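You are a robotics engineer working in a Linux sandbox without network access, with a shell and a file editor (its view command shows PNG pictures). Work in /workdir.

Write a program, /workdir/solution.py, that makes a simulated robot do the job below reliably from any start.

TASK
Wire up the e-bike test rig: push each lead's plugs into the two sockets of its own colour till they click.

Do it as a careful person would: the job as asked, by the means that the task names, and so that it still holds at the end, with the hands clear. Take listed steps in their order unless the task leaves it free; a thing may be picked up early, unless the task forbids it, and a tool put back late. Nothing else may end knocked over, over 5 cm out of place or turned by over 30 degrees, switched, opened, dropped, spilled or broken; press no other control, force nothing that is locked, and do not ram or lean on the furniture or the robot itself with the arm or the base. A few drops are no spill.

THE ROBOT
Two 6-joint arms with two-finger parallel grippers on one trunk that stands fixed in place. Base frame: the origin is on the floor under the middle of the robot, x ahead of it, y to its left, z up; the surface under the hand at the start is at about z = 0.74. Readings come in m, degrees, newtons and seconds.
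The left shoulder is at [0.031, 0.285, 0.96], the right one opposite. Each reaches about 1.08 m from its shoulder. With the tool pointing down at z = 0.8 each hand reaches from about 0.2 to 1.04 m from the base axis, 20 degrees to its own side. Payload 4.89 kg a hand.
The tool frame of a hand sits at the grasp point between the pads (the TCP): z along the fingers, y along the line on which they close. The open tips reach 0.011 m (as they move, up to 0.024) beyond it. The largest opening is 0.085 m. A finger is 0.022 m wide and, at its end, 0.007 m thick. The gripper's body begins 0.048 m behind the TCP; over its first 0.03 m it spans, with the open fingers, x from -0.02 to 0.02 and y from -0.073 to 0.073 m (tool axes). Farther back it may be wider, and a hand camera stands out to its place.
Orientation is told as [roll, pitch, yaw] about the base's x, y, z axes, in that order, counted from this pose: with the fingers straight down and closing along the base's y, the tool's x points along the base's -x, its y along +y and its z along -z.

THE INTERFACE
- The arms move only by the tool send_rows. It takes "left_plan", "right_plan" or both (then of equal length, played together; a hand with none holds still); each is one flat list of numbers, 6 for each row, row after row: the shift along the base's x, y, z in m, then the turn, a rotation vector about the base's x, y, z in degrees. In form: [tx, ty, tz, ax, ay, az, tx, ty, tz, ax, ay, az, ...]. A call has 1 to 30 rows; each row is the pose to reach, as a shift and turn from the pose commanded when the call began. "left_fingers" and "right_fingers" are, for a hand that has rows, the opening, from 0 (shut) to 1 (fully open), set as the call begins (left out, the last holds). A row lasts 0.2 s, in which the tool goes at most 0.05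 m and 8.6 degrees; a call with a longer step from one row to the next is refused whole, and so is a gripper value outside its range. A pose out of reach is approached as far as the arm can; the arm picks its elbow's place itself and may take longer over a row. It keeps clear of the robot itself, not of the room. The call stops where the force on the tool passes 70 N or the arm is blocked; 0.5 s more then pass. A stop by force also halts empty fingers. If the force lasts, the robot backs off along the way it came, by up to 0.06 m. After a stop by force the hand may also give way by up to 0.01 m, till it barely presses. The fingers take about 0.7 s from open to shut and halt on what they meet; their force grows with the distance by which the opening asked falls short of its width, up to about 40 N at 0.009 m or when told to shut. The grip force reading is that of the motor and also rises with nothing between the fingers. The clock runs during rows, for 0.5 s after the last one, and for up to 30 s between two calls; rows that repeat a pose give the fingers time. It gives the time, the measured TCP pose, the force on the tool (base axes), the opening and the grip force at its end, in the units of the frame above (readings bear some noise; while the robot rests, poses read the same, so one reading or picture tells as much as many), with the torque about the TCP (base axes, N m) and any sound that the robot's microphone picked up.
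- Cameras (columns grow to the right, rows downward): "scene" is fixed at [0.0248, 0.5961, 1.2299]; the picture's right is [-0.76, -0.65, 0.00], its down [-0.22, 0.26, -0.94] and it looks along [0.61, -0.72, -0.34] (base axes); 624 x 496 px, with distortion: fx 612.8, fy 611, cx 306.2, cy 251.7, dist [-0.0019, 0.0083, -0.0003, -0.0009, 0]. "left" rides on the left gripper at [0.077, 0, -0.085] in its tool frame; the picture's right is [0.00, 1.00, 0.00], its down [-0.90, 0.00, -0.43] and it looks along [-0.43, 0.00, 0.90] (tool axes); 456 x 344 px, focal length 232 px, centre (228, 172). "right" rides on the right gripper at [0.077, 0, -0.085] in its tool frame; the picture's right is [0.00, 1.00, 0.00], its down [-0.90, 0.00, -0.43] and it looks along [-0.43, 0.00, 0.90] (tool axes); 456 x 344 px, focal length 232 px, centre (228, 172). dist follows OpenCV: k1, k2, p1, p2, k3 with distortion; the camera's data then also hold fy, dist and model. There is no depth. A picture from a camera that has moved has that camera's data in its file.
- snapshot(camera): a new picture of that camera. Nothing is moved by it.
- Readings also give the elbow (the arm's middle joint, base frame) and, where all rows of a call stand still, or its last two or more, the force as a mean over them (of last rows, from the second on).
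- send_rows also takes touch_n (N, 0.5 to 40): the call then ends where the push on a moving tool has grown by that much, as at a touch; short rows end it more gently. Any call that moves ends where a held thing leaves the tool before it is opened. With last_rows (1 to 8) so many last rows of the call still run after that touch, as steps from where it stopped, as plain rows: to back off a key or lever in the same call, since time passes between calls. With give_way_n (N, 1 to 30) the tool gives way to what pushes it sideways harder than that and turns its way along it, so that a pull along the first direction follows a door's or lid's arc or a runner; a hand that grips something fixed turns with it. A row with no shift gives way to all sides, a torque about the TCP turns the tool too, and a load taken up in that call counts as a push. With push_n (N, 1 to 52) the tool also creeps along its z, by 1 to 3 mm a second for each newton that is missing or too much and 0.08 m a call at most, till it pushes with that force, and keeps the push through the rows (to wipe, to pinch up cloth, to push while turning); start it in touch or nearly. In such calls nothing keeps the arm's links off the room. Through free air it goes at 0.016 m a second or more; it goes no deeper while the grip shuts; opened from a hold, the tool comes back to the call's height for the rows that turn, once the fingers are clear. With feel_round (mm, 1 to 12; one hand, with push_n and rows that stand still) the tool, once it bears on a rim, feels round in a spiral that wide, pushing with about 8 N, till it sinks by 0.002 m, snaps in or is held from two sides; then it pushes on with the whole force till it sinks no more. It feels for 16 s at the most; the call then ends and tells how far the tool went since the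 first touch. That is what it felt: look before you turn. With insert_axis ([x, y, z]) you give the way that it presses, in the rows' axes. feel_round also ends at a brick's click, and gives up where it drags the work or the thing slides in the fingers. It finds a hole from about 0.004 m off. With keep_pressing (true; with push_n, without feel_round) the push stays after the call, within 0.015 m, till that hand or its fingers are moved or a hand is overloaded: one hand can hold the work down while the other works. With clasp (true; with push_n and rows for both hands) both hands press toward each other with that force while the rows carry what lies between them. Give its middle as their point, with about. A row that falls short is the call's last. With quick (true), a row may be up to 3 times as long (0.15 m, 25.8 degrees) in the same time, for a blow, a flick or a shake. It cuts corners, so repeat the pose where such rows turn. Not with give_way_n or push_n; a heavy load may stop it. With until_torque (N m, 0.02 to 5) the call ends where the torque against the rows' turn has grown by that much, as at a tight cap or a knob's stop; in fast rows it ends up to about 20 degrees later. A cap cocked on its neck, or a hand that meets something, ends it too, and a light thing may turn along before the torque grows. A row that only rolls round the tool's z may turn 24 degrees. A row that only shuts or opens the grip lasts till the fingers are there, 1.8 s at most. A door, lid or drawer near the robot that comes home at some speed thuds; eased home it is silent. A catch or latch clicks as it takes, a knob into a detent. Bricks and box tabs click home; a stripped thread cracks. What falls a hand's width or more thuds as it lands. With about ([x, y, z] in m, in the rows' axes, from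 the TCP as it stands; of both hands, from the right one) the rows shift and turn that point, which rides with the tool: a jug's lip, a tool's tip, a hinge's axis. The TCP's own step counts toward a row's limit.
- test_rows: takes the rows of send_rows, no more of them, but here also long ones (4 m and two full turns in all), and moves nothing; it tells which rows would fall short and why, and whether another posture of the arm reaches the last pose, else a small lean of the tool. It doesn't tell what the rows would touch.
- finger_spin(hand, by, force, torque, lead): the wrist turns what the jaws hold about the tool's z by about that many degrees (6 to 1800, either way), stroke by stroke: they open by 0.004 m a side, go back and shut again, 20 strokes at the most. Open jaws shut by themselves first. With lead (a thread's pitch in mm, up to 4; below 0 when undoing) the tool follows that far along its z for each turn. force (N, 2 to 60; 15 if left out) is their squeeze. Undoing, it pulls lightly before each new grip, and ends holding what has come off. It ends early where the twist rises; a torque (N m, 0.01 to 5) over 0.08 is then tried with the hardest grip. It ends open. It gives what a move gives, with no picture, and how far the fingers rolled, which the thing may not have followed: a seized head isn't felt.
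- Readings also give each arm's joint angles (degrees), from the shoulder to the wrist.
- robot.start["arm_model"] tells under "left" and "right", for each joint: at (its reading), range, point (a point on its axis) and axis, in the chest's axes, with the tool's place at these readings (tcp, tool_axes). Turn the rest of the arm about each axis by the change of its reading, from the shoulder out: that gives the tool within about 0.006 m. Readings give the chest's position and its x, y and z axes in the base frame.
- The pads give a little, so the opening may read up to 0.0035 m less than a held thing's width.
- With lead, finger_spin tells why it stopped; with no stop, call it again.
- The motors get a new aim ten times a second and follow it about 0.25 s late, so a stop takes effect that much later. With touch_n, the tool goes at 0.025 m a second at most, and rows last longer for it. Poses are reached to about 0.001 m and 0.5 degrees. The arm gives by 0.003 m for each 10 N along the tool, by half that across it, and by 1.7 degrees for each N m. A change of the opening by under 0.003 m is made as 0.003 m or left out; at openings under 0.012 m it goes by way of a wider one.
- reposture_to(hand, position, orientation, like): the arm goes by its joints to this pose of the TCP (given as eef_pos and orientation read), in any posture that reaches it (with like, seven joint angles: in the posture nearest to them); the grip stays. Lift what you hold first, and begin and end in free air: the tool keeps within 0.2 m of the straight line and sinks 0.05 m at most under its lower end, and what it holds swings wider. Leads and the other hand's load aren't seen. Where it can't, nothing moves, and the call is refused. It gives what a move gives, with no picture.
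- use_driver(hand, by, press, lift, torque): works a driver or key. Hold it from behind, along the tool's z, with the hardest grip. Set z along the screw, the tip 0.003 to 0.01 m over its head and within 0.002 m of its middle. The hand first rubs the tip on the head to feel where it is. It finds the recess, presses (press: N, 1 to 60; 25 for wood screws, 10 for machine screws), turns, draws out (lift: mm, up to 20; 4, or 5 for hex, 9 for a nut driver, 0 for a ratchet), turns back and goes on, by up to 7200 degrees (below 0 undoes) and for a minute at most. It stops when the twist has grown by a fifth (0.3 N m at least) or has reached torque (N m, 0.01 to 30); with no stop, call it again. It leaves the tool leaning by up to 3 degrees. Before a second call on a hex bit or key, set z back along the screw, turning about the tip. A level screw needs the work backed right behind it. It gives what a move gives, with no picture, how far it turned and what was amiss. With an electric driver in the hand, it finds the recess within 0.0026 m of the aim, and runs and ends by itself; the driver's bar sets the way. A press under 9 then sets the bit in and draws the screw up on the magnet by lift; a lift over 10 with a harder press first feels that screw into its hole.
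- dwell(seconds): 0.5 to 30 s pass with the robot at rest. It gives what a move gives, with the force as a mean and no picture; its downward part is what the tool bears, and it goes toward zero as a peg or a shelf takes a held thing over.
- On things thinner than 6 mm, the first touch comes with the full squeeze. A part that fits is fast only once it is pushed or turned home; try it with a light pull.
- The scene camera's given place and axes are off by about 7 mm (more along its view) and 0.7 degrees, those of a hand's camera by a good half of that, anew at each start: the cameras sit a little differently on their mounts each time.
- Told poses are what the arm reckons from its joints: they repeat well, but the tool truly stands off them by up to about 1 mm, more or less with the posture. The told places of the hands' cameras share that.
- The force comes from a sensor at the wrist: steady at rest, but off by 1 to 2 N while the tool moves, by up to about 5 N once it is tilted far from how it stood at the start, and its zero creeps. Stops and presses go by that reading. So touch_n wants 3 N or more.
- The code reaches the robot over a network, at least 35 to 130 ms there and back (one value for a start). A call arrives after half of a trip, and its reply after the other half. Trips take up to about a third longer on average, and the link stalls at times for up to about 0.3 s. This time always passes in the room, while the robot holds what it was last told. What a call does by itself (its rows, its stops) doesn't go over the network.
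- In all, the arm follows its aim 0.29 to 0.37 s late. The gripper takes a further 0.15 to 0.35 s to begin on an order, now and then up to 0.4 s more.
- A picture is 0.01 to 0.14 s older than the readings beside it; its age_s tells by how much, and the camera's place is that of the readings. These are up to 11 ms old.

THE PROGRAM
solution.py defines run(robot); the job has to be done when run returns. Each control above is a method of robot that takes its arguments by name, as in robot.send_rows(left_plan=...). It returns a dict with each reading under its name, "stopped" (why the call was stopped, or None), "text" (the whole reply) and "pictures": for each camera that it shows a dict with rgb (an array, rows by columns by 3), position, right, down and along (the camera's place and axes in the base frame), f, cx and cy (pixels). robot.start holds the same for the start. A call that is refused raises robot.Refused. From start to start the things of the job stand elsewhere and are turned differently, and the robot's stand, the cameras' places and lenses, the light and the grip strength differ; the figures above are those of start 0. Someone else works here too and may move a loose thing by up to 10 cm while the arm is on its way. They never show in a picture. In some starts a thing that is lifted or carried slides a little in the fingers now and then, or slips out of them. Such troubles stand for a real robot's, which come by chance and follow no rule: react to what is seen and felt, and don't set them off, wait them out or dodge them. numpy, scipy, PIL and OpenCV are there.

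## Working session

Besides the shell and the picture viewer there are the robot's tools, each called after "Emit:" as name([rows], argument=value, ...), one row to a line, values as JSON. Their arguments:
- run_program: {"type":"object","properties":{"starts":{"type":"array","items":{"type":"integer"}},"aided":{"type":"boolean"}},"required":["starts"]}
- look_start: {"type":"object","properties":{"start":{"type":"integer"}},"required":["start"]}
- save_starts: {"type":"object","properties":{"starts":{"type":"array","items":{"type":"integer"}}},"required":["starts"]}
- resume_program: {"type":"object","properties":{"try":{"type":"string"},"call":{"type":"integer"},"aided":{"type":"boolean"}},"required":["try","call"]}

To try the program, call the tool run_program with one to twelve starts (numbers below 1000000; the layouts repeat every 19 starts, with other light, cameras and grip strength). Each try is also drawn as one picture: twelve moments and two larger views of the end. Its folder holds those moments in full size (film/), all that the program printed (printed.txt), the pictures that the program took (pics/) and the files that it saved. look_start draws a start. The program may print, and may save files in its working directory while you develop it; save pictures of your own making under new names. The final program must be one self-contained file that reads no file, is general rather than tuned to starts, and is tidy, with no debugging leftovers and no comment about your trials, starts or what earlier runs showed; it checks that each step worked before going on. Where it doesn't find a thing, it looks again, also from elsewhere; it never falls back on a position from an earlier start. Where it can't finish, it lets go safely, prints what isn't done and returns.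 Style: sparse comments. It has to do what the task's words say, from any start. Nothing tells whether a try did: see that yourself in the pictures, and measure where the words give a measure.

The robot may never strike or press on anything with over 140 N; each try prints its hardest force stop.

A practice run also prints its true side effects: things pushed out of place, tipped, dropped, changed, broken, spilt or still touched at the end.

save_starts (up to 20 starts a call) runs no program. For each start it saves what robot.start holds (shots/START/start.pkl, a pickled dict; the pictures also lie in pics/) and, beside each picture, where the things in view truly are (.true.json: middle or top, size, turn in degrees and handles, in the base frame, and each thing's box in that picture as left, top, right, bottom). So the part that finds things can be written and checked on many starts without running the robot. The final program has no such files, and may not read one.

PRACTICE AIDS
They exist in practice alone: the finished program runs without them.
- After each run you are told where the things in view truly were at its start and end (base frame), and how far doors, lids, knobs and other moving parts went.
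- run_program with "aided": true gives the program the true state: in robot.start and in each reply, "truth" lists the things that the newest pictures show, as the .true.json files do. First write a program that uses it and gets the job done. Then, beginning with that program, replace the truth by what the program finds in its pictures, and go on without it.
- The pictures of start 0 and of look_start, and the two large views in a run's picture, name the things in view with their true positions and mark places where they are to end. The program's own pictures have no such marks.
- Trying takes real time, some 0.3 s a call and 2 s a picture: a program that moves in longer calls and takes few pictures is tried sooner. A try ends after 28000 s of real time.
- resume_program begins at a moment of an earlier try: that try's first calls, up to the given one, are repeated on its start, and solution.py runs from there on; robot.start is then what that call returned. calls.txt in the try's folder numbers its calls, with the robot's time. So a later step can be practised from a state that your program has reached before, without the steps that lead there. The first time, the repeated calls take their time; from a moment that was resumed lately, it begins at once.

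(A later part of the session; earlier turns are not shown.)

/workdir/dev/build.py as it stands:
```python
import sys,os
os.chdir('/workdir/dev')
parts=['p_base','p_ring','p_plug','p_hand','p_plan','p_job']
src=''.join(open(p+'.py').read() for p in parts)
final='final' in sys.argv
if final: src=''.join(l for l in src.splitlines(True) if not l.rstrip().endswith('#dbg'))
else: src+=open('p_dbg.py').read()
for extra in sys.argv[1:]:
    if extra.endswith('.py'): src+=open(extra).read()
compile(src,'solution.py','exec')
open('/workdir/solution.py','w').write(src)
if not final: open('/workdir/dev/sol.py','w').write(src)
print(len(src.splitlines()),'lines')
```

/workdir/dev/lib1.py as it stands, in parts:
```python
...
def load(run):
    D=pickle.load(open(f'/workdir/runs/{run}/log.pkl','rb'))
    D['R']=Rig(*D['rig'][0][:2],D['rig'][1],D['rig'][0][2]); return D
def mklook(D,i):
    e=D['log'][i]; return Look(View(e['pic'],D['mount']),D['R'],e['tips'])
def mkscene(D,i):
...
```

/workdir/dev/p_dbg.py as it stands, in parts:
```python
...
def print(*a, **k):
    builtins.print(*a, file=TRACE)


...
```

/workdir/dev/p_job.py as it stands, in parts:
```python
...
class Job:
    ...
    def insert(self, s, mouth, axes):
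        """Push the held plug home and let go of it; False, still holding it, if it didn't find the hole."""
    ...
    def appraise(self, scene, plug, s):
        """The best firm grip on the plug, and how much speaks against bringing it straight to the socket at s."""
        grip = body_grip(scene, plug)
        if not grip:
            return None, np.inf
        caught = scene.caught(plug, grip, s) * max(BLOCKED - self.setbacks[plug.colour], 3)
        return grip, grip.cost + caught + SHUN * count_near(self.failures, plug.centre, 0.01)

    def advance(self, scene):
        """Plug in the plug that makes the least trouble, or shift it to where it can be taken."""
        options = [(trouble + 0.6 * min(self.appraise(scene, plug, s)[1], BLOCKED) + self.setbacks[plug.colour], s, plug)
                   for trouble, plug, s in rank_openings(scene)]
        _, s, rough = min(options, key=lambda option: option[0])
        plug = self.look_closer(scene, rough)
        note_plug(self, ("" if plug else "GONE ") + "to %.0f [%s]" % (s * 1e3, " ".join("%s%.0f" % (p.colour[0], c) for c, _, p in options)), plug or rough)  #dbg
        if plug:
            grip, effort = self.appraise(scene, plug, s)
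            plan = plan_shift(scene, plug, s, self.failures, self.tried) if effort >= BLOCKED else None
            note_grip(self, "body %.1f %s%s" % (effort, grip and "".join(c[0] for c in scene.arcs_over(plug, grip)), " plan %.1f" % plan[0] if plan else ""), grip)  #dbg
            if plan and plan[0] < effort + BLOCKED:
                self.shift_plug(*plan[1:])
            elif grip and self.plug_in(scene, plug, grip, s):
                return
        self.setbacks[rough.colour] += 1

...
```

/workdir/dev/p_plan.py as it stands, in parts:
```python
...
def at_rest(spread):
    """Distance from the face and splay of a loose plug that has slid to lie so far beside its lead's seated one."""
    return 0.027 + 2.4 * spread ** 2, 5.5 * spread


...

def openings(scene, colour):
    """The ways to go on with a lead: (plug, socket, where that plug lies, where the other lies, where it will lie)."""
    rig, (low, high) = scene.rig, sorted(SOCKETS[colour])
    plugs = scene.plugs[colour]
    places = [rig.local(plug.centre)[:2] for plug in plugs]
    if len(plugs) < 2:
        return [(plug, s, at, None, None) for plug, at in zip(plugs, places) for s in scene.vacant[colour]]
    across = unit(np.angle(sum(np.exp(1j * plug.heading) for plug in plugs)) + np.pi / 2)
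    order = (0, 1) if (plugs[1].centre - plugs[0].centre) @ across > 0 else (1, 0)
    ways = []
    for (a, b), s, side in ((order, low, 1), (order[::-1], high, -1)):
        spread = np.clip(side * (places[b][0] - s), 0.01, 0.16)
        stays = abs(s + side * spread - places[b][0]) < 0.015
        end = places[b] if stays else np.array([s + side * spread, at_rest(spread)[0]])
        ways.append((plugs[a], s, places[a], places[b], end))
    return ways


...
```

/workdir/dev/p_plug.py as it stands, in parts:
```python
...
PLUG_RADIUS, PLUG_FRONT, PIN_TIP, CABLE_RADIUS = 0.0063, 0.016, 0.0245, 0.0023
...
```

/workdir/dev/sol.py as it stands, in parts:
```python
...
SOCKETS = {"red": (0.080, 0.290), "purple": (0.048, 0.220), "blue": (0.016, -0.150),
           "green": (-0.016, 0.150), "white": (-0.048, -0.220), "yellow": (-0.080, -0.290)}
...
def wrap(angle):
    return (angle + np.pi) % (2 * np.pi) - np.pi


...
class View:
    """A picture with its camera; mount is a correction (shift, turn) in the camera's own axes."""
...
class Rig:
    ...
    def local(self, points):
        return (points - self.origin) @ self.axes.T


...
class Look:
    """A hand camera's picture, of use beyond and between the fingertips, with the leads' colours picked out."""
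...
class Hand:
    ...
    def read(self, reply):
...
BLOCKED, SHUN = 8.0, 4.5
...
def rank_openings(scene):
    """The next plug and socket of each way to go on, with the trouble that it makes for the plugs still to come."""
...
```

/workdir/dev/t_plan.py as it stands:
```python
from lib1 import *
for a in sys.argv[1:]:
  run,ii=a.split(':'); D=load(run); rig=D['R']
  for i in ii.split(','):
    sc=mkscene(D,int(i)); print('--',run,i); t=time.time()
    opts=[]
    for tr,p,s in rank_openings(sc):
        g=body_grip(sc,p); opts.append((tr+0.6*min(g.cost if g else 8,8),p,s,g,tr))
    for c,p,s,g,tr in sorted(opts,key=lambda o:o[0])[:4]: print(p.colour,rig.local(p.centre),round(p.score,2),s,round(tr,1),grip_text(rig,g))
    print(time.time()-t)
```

View /workdir/view/a.png

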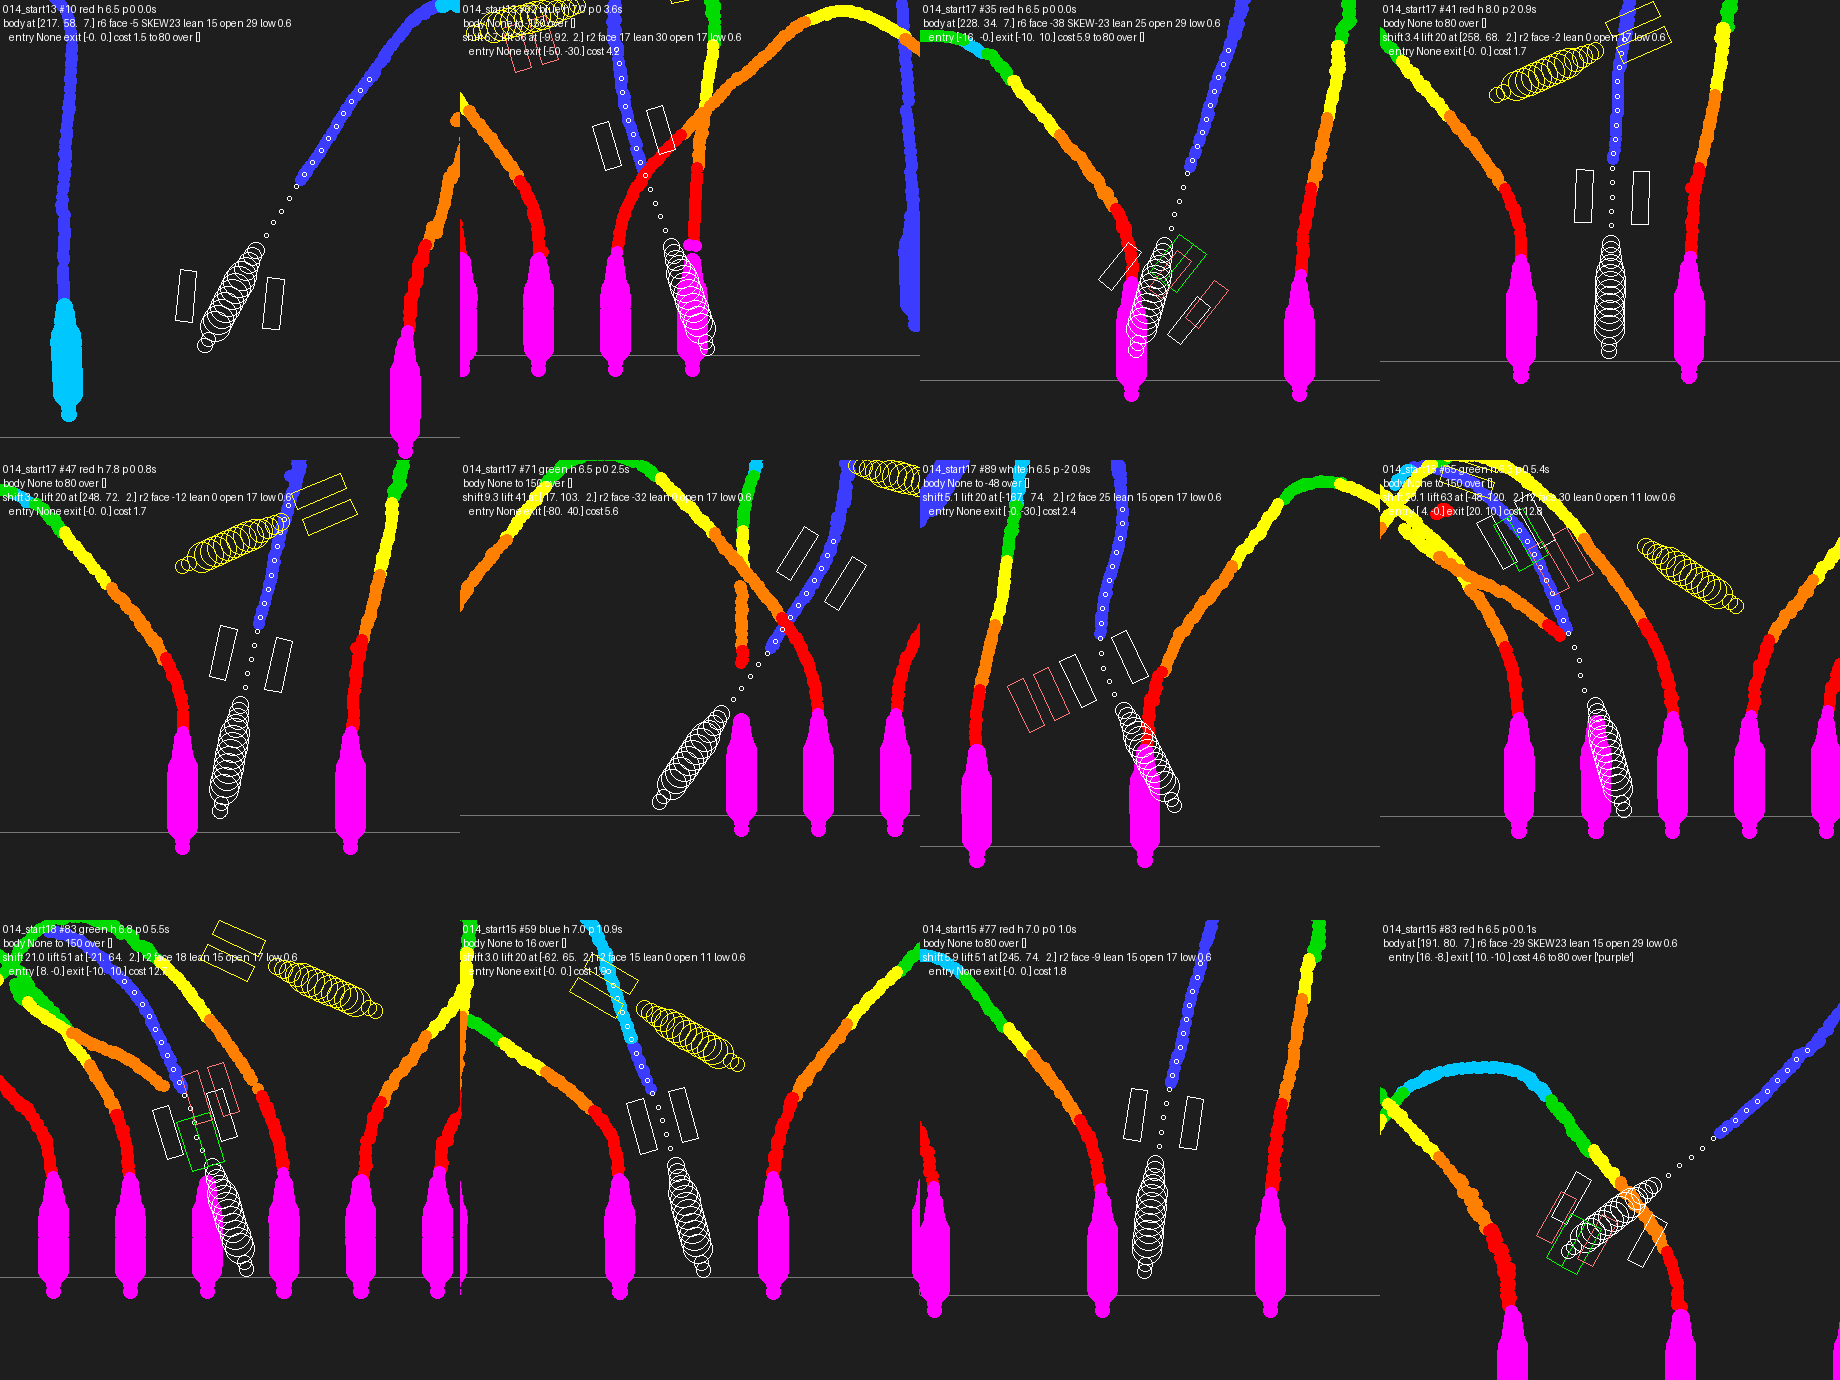

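```bash
cd /workdir/dev; cat > ed.py <<'E'
def sub(f,a,b):
    s=open(f).read(); assert s.count(a)==1,(f,a,s.count(a)); open(f,'w').write(s.replace(a,b))
def cut(f,a,z,b):
    s=open(f).read(); i=s.index(a); j=s.index(z,i); open(f,'w').write(s[:i]+b+s[j:])
E
python - <<'E'
from ed import *
J='p_job.py'
sub(J,"if effort >= BLOCKED else None","if effort > BLOCKED / 2 else None")
sub(J,"if plan and plan[0] < effort + BLOCKED:","if plan and plan[0] < 2 * effort - 6:")
sub(J,'''        options = [(trouble + 0.6 * min(self.appraise(scene, plug, s)[1], BLOCKED) + self.setbacks[plug.colour], s, plug)
                   for trouble, plug, s in rank_openings(scene)]''','''        options = [(trouble + self.setbacks[plug.colour] + 0.6 * min(self.appraise(scene, plug, s)[1], BLOCKED),
                    s, plug) for trouble, plug, s in rank_openings(scene)]''')
sub('lib1.py',"return Look(View(e['pic'],D['mount']),D['R'],e['tips'])","D['R'].origin=e.get('origin',D['R'].origin); return Look(View(e['pic'],e.get('mount',D['mount'])),D['R'],e['tips'])")
E
python build.py; python -m pyflakes sol.py 2>&1 | head; python t_plan.py 014_start13:0 014_start17:18,25 014_start15:30 014_start18:49,55
```

```text
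1475 lines
python3.13: No module named pyflakes
-- 014_start13 0
purple [0.108 0.035 0.006] 0.93 0.048 20.1 at [108.  35.   6.] r6 face 1 lean 15 open 25 low 0.6 entry None exit [-0.  0.] cost 0.0
purple [0.149 0.032 0.007] 0.92 0.22 20.1 at [149.  32.   7.] r6 face 2 lean 15 open 25 low 0.6 entry None exit [-0.  0.] cost 0.0
red [0.218 0.061 0.006] 0.95 0.08 21.1 at [218.  61.   6.] r6 face 18 lean 15 open 25 low 0.6 entry None exit [-0.  0.] cost 0.0
red [0.257 0.074 0.006] 0.97 0.29 22.2 at [257.  74.   6.] r6 face 18 lean 25 open 25 low 0.6 entry None exit [-0.  0.] cost 0.3
0.06843328475952148
-- 014_start17 18
purple [0.164 0.116 0.006] 0.98 0.22 1.4 at [164. 116.   6.] r6 face 65 lean 15 open 25 low 0.6 entry None exit [-0.  0.] cost 0.0
green [-0.051  0.031  0.007] 0.95 0.15 9.4 at [-51.  31.   7.] r6 face 26 lean 15 open 25 low 0.6 entry None exit [-0.  0.] cost 0.0
red [0.286 0.083 0.006] 0.98 0.29 12.2 at [286.  83.   6.] r6 face 11 lean 15 open 25 low 0.6 entry None exit [-0.  0.] cost 0.0
red [0.245 0.074 0.006] 0.98 0.08 12.7 at [245.  74.   6.] r6 face 11 lean 15 open 25 low 0.6 entry None exit [-0.  0.] cost 0.0
0.04792618751525879
-- 014_start17 25
red [0.286 0.083 0.006] 0.98 0.29 9.2 at [286.  83.   6.] r6 face 11 lean 15 open 25 low 0.6 entry None exit [-0.  0.] cost 0.0
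green [-0.051  0.031  0.007] 0.95 0.15 9.2 at [-51.  31.   7.] r6 face 26 lean 15 open 25 low 0.6 entry None exit [-0.  0.] cost 0.0
red [0.245 0.074 0.006] 0.98 0.08 9.8 at [245.  74.   6.] r6 face 12 lean 15 open 25 low 0.6 entry None exit [-0.  0.] cost 0.0
white [-0.201  0.088  0.007] 0.99 -0.22 15.6 at [-201.   88.    7.] r6 face 15 lean 15 open 25 low 0.6 entry None exit [-0.  0.] cost 0.0
0.05130481719970703
-- 014_start15 30
purple [0.18  0.114 0.006] 0.95 0.22 16.9 at [180. 114.   6.] r6 face 27 lean 15 open 25 low 0.6 entry None exit [-0.  0.] cost 0.0
purple [0.142 0.095 0.006] 0.94 0.048 17.1 at [142.  95.   6.] r6 face 27 lean 15 open 25 low 0.6 entry None exit [-0.  0.] cost 0.0
red [0.24  0.031 0.007] 0.89 0.08 18.2 at [240.  31.   7.] r6 face 18 lean 15 open 25 low 0.6 entry None exit [-0.  0.] cost 0.0
blue [-0.051  0.025  0.007] 0.91 0.016 13.5 None
0.4278984069824219
-- 014_start18 49
red [0.184 0.092 0.006] 0.9 0.08 10.1 at [184.  92.   6.] r6 face -53 lean 15 open 25 low 0.6 entry [16. -0.] exit [10.  0.] cost 2.9
yellow [-0.263  0.04   0.007] 0.82 -0.08 22.1 at [-263.   40.    7.] r6 face -4 lean 15 open 25 low 0.6 entry None exit [-0.  0.] cost 0.0
green [-0.105  0.023  0.006] 0.93 -0.016 22.5 at [-105.   23.    6.] r6 face 12 lean 15 open 19 low 0.6 entry None exit [-0.  0.] cost 0.4
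green [-0.062  0.026  0.006] 0.93 0.15 18.1 None
0.27681756019592285
-- 014_start18 55
yellow [-0.262  0.041  0.007] 0.82 -0.08 19.1 at [-262.   41.    7.] r6 face -4 lean 15 open 25 low 0.6 entry None exit [-0.  0.] cost 0.0
green [-0.106  0.024  0.006] 0.92 -0.016 19.5 at [-106.   24.    6.] r6 face 12 lean 15 open 19 low 0.6 entry None exit [-0.  0.] cost 0.4
green [-0.062  0.026  0.006] 0.93 0.15 15.1 None
yellow [-0.304  0.044  0.007] 0.85 -0.29 25.8 at [-304.   44.    7.] r6 face -3 lean 15 open 25 low 0.6 entry None exit [-0.  0.] cost 0.0
0.025574207305908203
```

```bash
cd /workdir/dev; cat > t_second.py <<'E'
from lib1 import *
rows=[]
for f in sorted(glob.glob('/workdir/runs/01[3-9]_start*/log.pkl')):
    run=f.split('/')[-2]; D=load(run); rig=D['R']; L=D['log']
    def gather(idx,c):
        out=[]
        for j in idx:
            for t in L[j]['truth'] or []:
                if t['name']==c+' plug':
                    p=rig.local(np.array(t['centre']))
                    if not any(np.linalg.norm(p-q[:3])<0.004 for q in out): out.append(np.r_[p,wrap(np.radians(t['yaw'])-rig.inward)])
        return out
    for i,e in enumerate(L):
        if e['tag']=='pre' and e['colour'] not in e['seated'].values() and e['colour']!='yellow':
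            c=e['colour']; a=gather(range(i-5,i),c); nx=[j for j in range(i+1,min(i+8,len(L))) if L[j]['tag']=='survey'][:4]; b=gather(nx,c)
            if len(a)!=2 or len(b)!=2 or max(x[2] for x in b)<0.035: continue
            h=L[i-1]; aim=rig.local(h['p']+0.095*h['R'][:,2]); a.sort(key=lambda p:np.linalg.norm(p[:2]-aim[:2])); b.sort(key=lambda p:-p[2])
            sp=np.degrees(wrap(np.arctan2(*(a[1]-a[0])[1::-1])*1))
            rows.append((run,c,*(np.r_[a[0][:2],a[1][:2],b[0][0],b[1][:2]]*1e3)))
pickle.dump(rows,open('second.pkl','wb'))
for r in rows:
    f,g,s,e=np.array(r[2:4]),np.array(r[4:6]),r[6],np.array(r[7:9]); side=1 if s==min(SOCKETS[r[1]],key=lambda x:x)*1e3 or abs(s-min(SOCKETS[r[1]])*1e3)<5 else -1
    print('%-12s %s first %4.0f %3.0f second %4.0f %3.0f -> %4.0f %3.0f'%(r[0],r[1][:3],side*(f[0]-s),f[1],side*(g[0]-s),g[1],side*(e[0]-s),e[1]))
E
python t_second.py | sort -k7,7n
```

```text
014_start18  gre first  -89  24 second  -45  26 ->    6  25
014_start17  gre first  -77  22 second  -35  30 ->  -22  24
014_start13  blu first  -48  32 second  -10  35 ->    1  23
014_start11  gre first    3  82 second   19 104 ->   61 107
013_start5   red first   -3 137 second   39 135 ->   85  56
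014_start17  red first    4  81 second   45  74 ->   63  34
014_start15  red first    9  44 second   49  32 ->   50  32
014_start10  whi first    8  48 second   50  52 ->   58  25
014_start12  whi first   11  51 second   53  57 ->   66  37
014_start18  pur first   16  41 second   55  24 ->   53  27
014_start10  red first   17 156 second   56 142 ->   88  57
013_start6   pur first   16  61 second   57  51 ->   62  37
014_start9   red first   15  64 second   57  58 ->   67  39
014_start9   whi first   19  73 second   59  62 ->   67  39
014_start17  whi first   19  87 second   60  97 ->   73  35
013_start2   red first   24  46 second   62  63 ->   76  48
013_start2   whi first   21  32 second   62  42 ->   63  40
014_start8   red first   21 165 second   62 172 ->  111 125
014_start7   red first   25  40 second   65  52 ->   69  50
013_start4   whi first   30  97 second   70 107 ->   97  77
014_start18  red first   29 138 second   71 140 ->  107  92
014_start13  red first   32  74 second   72  61 ->   73  57
014_start7   whi first   36 127 second   75 112 ->   93  63
014_start18  whi first   36  59 second   76  71 ->   85  61
014_start15  pur first   40 114 second   77  95 ->   90  55
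014_start16  whi first   40 136 second   80 121 ->   98  69
014_start8   pur first   42  65 second   80  47 ->   76  40
014_start11  whi first   41 106 second   81  79 ->  101  36
013_start5   whi first   42  47 second   84  45 ->   83  41
014_start7   pur first   45  82 second   86  80 ->   92  64
014_start16  pur first   48 137 second   90 135 ->  113  97
014_start8   whi first   53  48 second   91  31 ->   87  31
014_start17  pur first   52 146 second   94 147 ->  117 116
014_start11  pur first   54  89 second   95  97 ->   98  88
014_start14  pur first   54  62 second   95  71 ->   94  68
013_start6   whi first   52  91 second   97 116 ->  112 101
014_start10  pur first   51  74 second   98  72 ->   97  61
014_start14  whi first   59 118 second   99  97 ->  101  70
014_start13  pur first   61  35 second  101  31 ->   98  31
014_start9   pur first   65  96 second  104 110 ->  103 103
013_start2   pur first   68  27 second  110  26 ->  105  25
014_start9   blu first  144  92 second  185  81 ->  157  88
013_start5   pur first  146  36 second  188  28 ->  124  68
013_start2   blu first  152  60 second  193  48 ->  154  64
014_start15  whi first  137  98 second  193 139 ->  159 137
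014_start7   gre first  139  97 second  195  88 ->  153  98
014_start14  gre first  162  85 second  199  64 ->  133  60
014_start10  gre first  140 131 second  201  98 ->  155  91
013_start6   gre first  160  71 second  202  69 ->  156  74
014_start8   gre first  161  97 second  202  88 ->  169  93
014_start15  gre first  166 103 second  206 118 ->  160 115
014_start12  red first  165  61 second  207  64 ->  152  81
014_start13  whi first  166 118 second  211 121 ->  160 115
014_start15  blu first  170  35 second  211  25 ->  159  59
014_start16  blu first  137 108 second  212  82 ->  158  92
013_start5   blu first  179  62 second  214  39 ->  186  47
013_start6   red first  175  71 second  214  56 ->  150  73
014_start8   blu first  123 117 second  214 135 ->  163 126
014_start11  red first  174  59 second  215  49 ->  149  72
013_start6   blu first  109 128 second  216 140 ->  164 128
014_start14  red first  179  98 second  221  93 ->  159  98
014_start16  red first  182  77 second  221  63 ->  154  81
014_start12  gre first  133 129 second  225  80 ->  153  91
014_start14  blu first  186  71 second  226  58 ->  167  81
014_start17  blu first  185  43 second  226  35 ->  151  78
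014_start11  blu first  185  48 second  227  44 ->  182  82
013_start4   blu first  193  53 second  229  32 ->  195  39
013_start4   red first  192  28 second  229  47 ->  147  81
013_start2   gre first  188  60 second  230  63 ->  191  79
014_start10  blu first  190  81 second  230  53 ->  180  70
014_start7   blu first  201  41 second  240  54 ->  162  85
014_start16  gre first  202  76 second  242  88 ->  166 101
014_start9   gre first  202  83 second  244  84 ->  175 108
013_start4   gre first  209  75 second  248  58 ->  201  86
014_start12  pur first   55 133 second  252 112 ->  131 123
013_start5   gre first  212  77 second  254  78 ->  159  93
014_start13  gre first  212  47 second  254  50 ->  174  89
014_start18  blu first  218  77 second  259  91 ->  166 131
013_start4   pur first   67 130 second  265 114 ->  121 128
014_start12  blu first  235  42 second  277  38 ->  227  70
```

```bash
cd /workdir/dev; python - <<'E'
from ed import *
P='p_plan.py'
sub(P,'''        spread = np.clip(side * (places[b][0] - s), 0.01, 0.16)
        stays = abs(s + side * spread - places[b][0]) < 0.015
        end = places[b] if stays else np.array([s + side * spread, at_rest(spread)[0]])
        ways.append((plugs[a], s, places[a], places[b], end))
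''','''        spread, d = drawn_along(side * (places[b][0] - s), places[b][1], places[a][1] - PLUG_FRONT)
        ways.append((plugs[a], s, places[a], places[b], np.array([s + side * spread, d])))
''')
sub(P,'def openings(','''def drawn_along(spread, d, pull):
    """Where a plug slides to (spread, d) as its lead's other end is pulled so far towards the face and plugged in."""
    if spread > 0.16:
        return 0.16, 0.045 + 0.55 * d
    slide = min(np.interp(spread, [0.05, 0.1], [0.6, 0.2]) * pull, d - 0.026)
    return max(spread + 0.45 * slide, 0), d - slide


def openings(''')
E
python build.py; python - <<'E'
import sys; sys.path.insert(0,'/workdir/dev')
from lib1 import *
R=[]
for r in pickle.load(open('/workdir/dev/second.pkl','rb')):
    f,g,s,e=np.array(r[2:4])/1e3,np.array(r[4:6])/1e3,r[6]/1e3,np.array(r[7:9])/1e3; side=1 if abs(s-min(SOCKETS[r[1]]))<.005 else -1
    x,d=drawn_along(side*(g[0]-s),g[1],f[1]-0.016); R.append((side*(g[0]-s),side*(e[0]-s)-x,e[1]-d))
R=np.array(R)*1e3
for m in (R[:,0]<160,R[:,0]>160): print(R[m,1:].mean(0),R[m,1:].std(0))
E
python t_plan.py 014_start17:0,25 014_start18:0 014_start9:0
```

```text
1481 lines
[-0.265  3.018] [ 8.308 10.608]
[2.115 3.663] [19.966 11.078]
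-- 014_start17 0
blue [0.035 0.043 0.006] 0.98 -0.15 10.7 at [35. 43.  6.] r6 face -11 lean 15 open 25 low 0.6 entry None exit [-0.  0.] cost 0.0
green [-0.049  0.028  0.007] 0.94 0.15 11.3 at [-49.  28.   7.] r6 face -25 lean 15 open 25 low 0.6 entry None exit [-0.  0.] cost 0.0
red [0.286 0.083 0.006] 0.97 0.29 12.6 at [286.  83.   6.] r6 face 11 lean 15 open 25 low 0.6 entry None exit [-0.  0.] cost 0.0
red [0.245 0.074 0.006] 0.98 0.08 13.1 at [245.  74.   6.] r6 face 11 lean 15 open 25 low 0.6 entry None exit [-0.  0.] cost 0.0
0.04577493667602539
-- 014_start17 25
red [0.245 0.074 0.006] 0.98 0.08 10.9 at [245.  74.   6.] r6 face 12 lean 15 open 25 low 0.6 entry None exit [-0.  0.] cost 0.0
green [-0.051  0.031  0.007] 0.95 0.15 10.9 at [-51.  31.   7.] r6 face 26 lean 15 open 25 low 0.6 entry None exit [-0.  0.] cost 0.0
green [-0.093  0.022  0.007] 0.93 -0.016 14.8 at [-93.  22.   7.] r6 face 6 SKEW-23 lean 15 open 29 low 0.6 entry None exit [-0.  0.] cost 1.5
yellow [-0.233  0.155  0.006] 0.98 -0.08 16.5 at [-233.  155.    6.] r6 face -29 lean 15 open 19 low 0.6 entry None exit [-0.  0.] cost 0.4
0.042973995208740234
-- 014_start18 0
blue [0.068 0.078 0.006] 0.94 -0.15 14.2 at [68. 78.  6.] r6 face 18 lean 15 open 25 low 0.6 entry None exit [-0.  0.] cost 0.0
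green [-0.059  0.032  0.006] 0.9 0.15 14.4 at [-59.  32.   6.] r6 face -23 lean 15 open 25 low 0.6 entry None exit [-0.  0.] cost 0.0
purple [0.204 0.04  0.006] 0.93 0.22 15.0 at [204.  40.   6.] r6 face 22 lean 15 open 25 low 0.6 entry None exit [-0.  0.] cost 0.0
red [0.219 0.139 0.006] 0.96 0.08 15.7 at [219. 139.   6.] r6 face -4 lean 15 open 25 low 0.6 entry None exit [-0.  0.] cost 0.0
0.04562854766845703
-- 014_start9 0
red [0.274 0.065 0.006] 0.93 0.29 13.1 at [274.  65.   6.] r6 face 9 lean 15 open 25 low 0.6 entry None exit [-0.  0.] cost 0.0
yellow [-0.216  0.196  0.006] 0.95 -0.08 13.1 at [-216.  196.    6.] r6 face 22 lean 15 open 25 low 0.6 entry None exit [-0.  0.] cost 0.0
red [0.233 0.058 0.006] 0.94 0.08 13.5 at [233.  58.   6.] r6 face 8 lean 15 open 25 low 0.6 entry None exit [-0.  0.] cost 0.0
purple [0.155 0.096 0.006] 0.94 0.22 13.6 at [155.  96.   6.] r6 face -19 lean 15 open 25 low 0.6 entry None exit [-0.  0.] cost 0.0
0.03910541534423828
```

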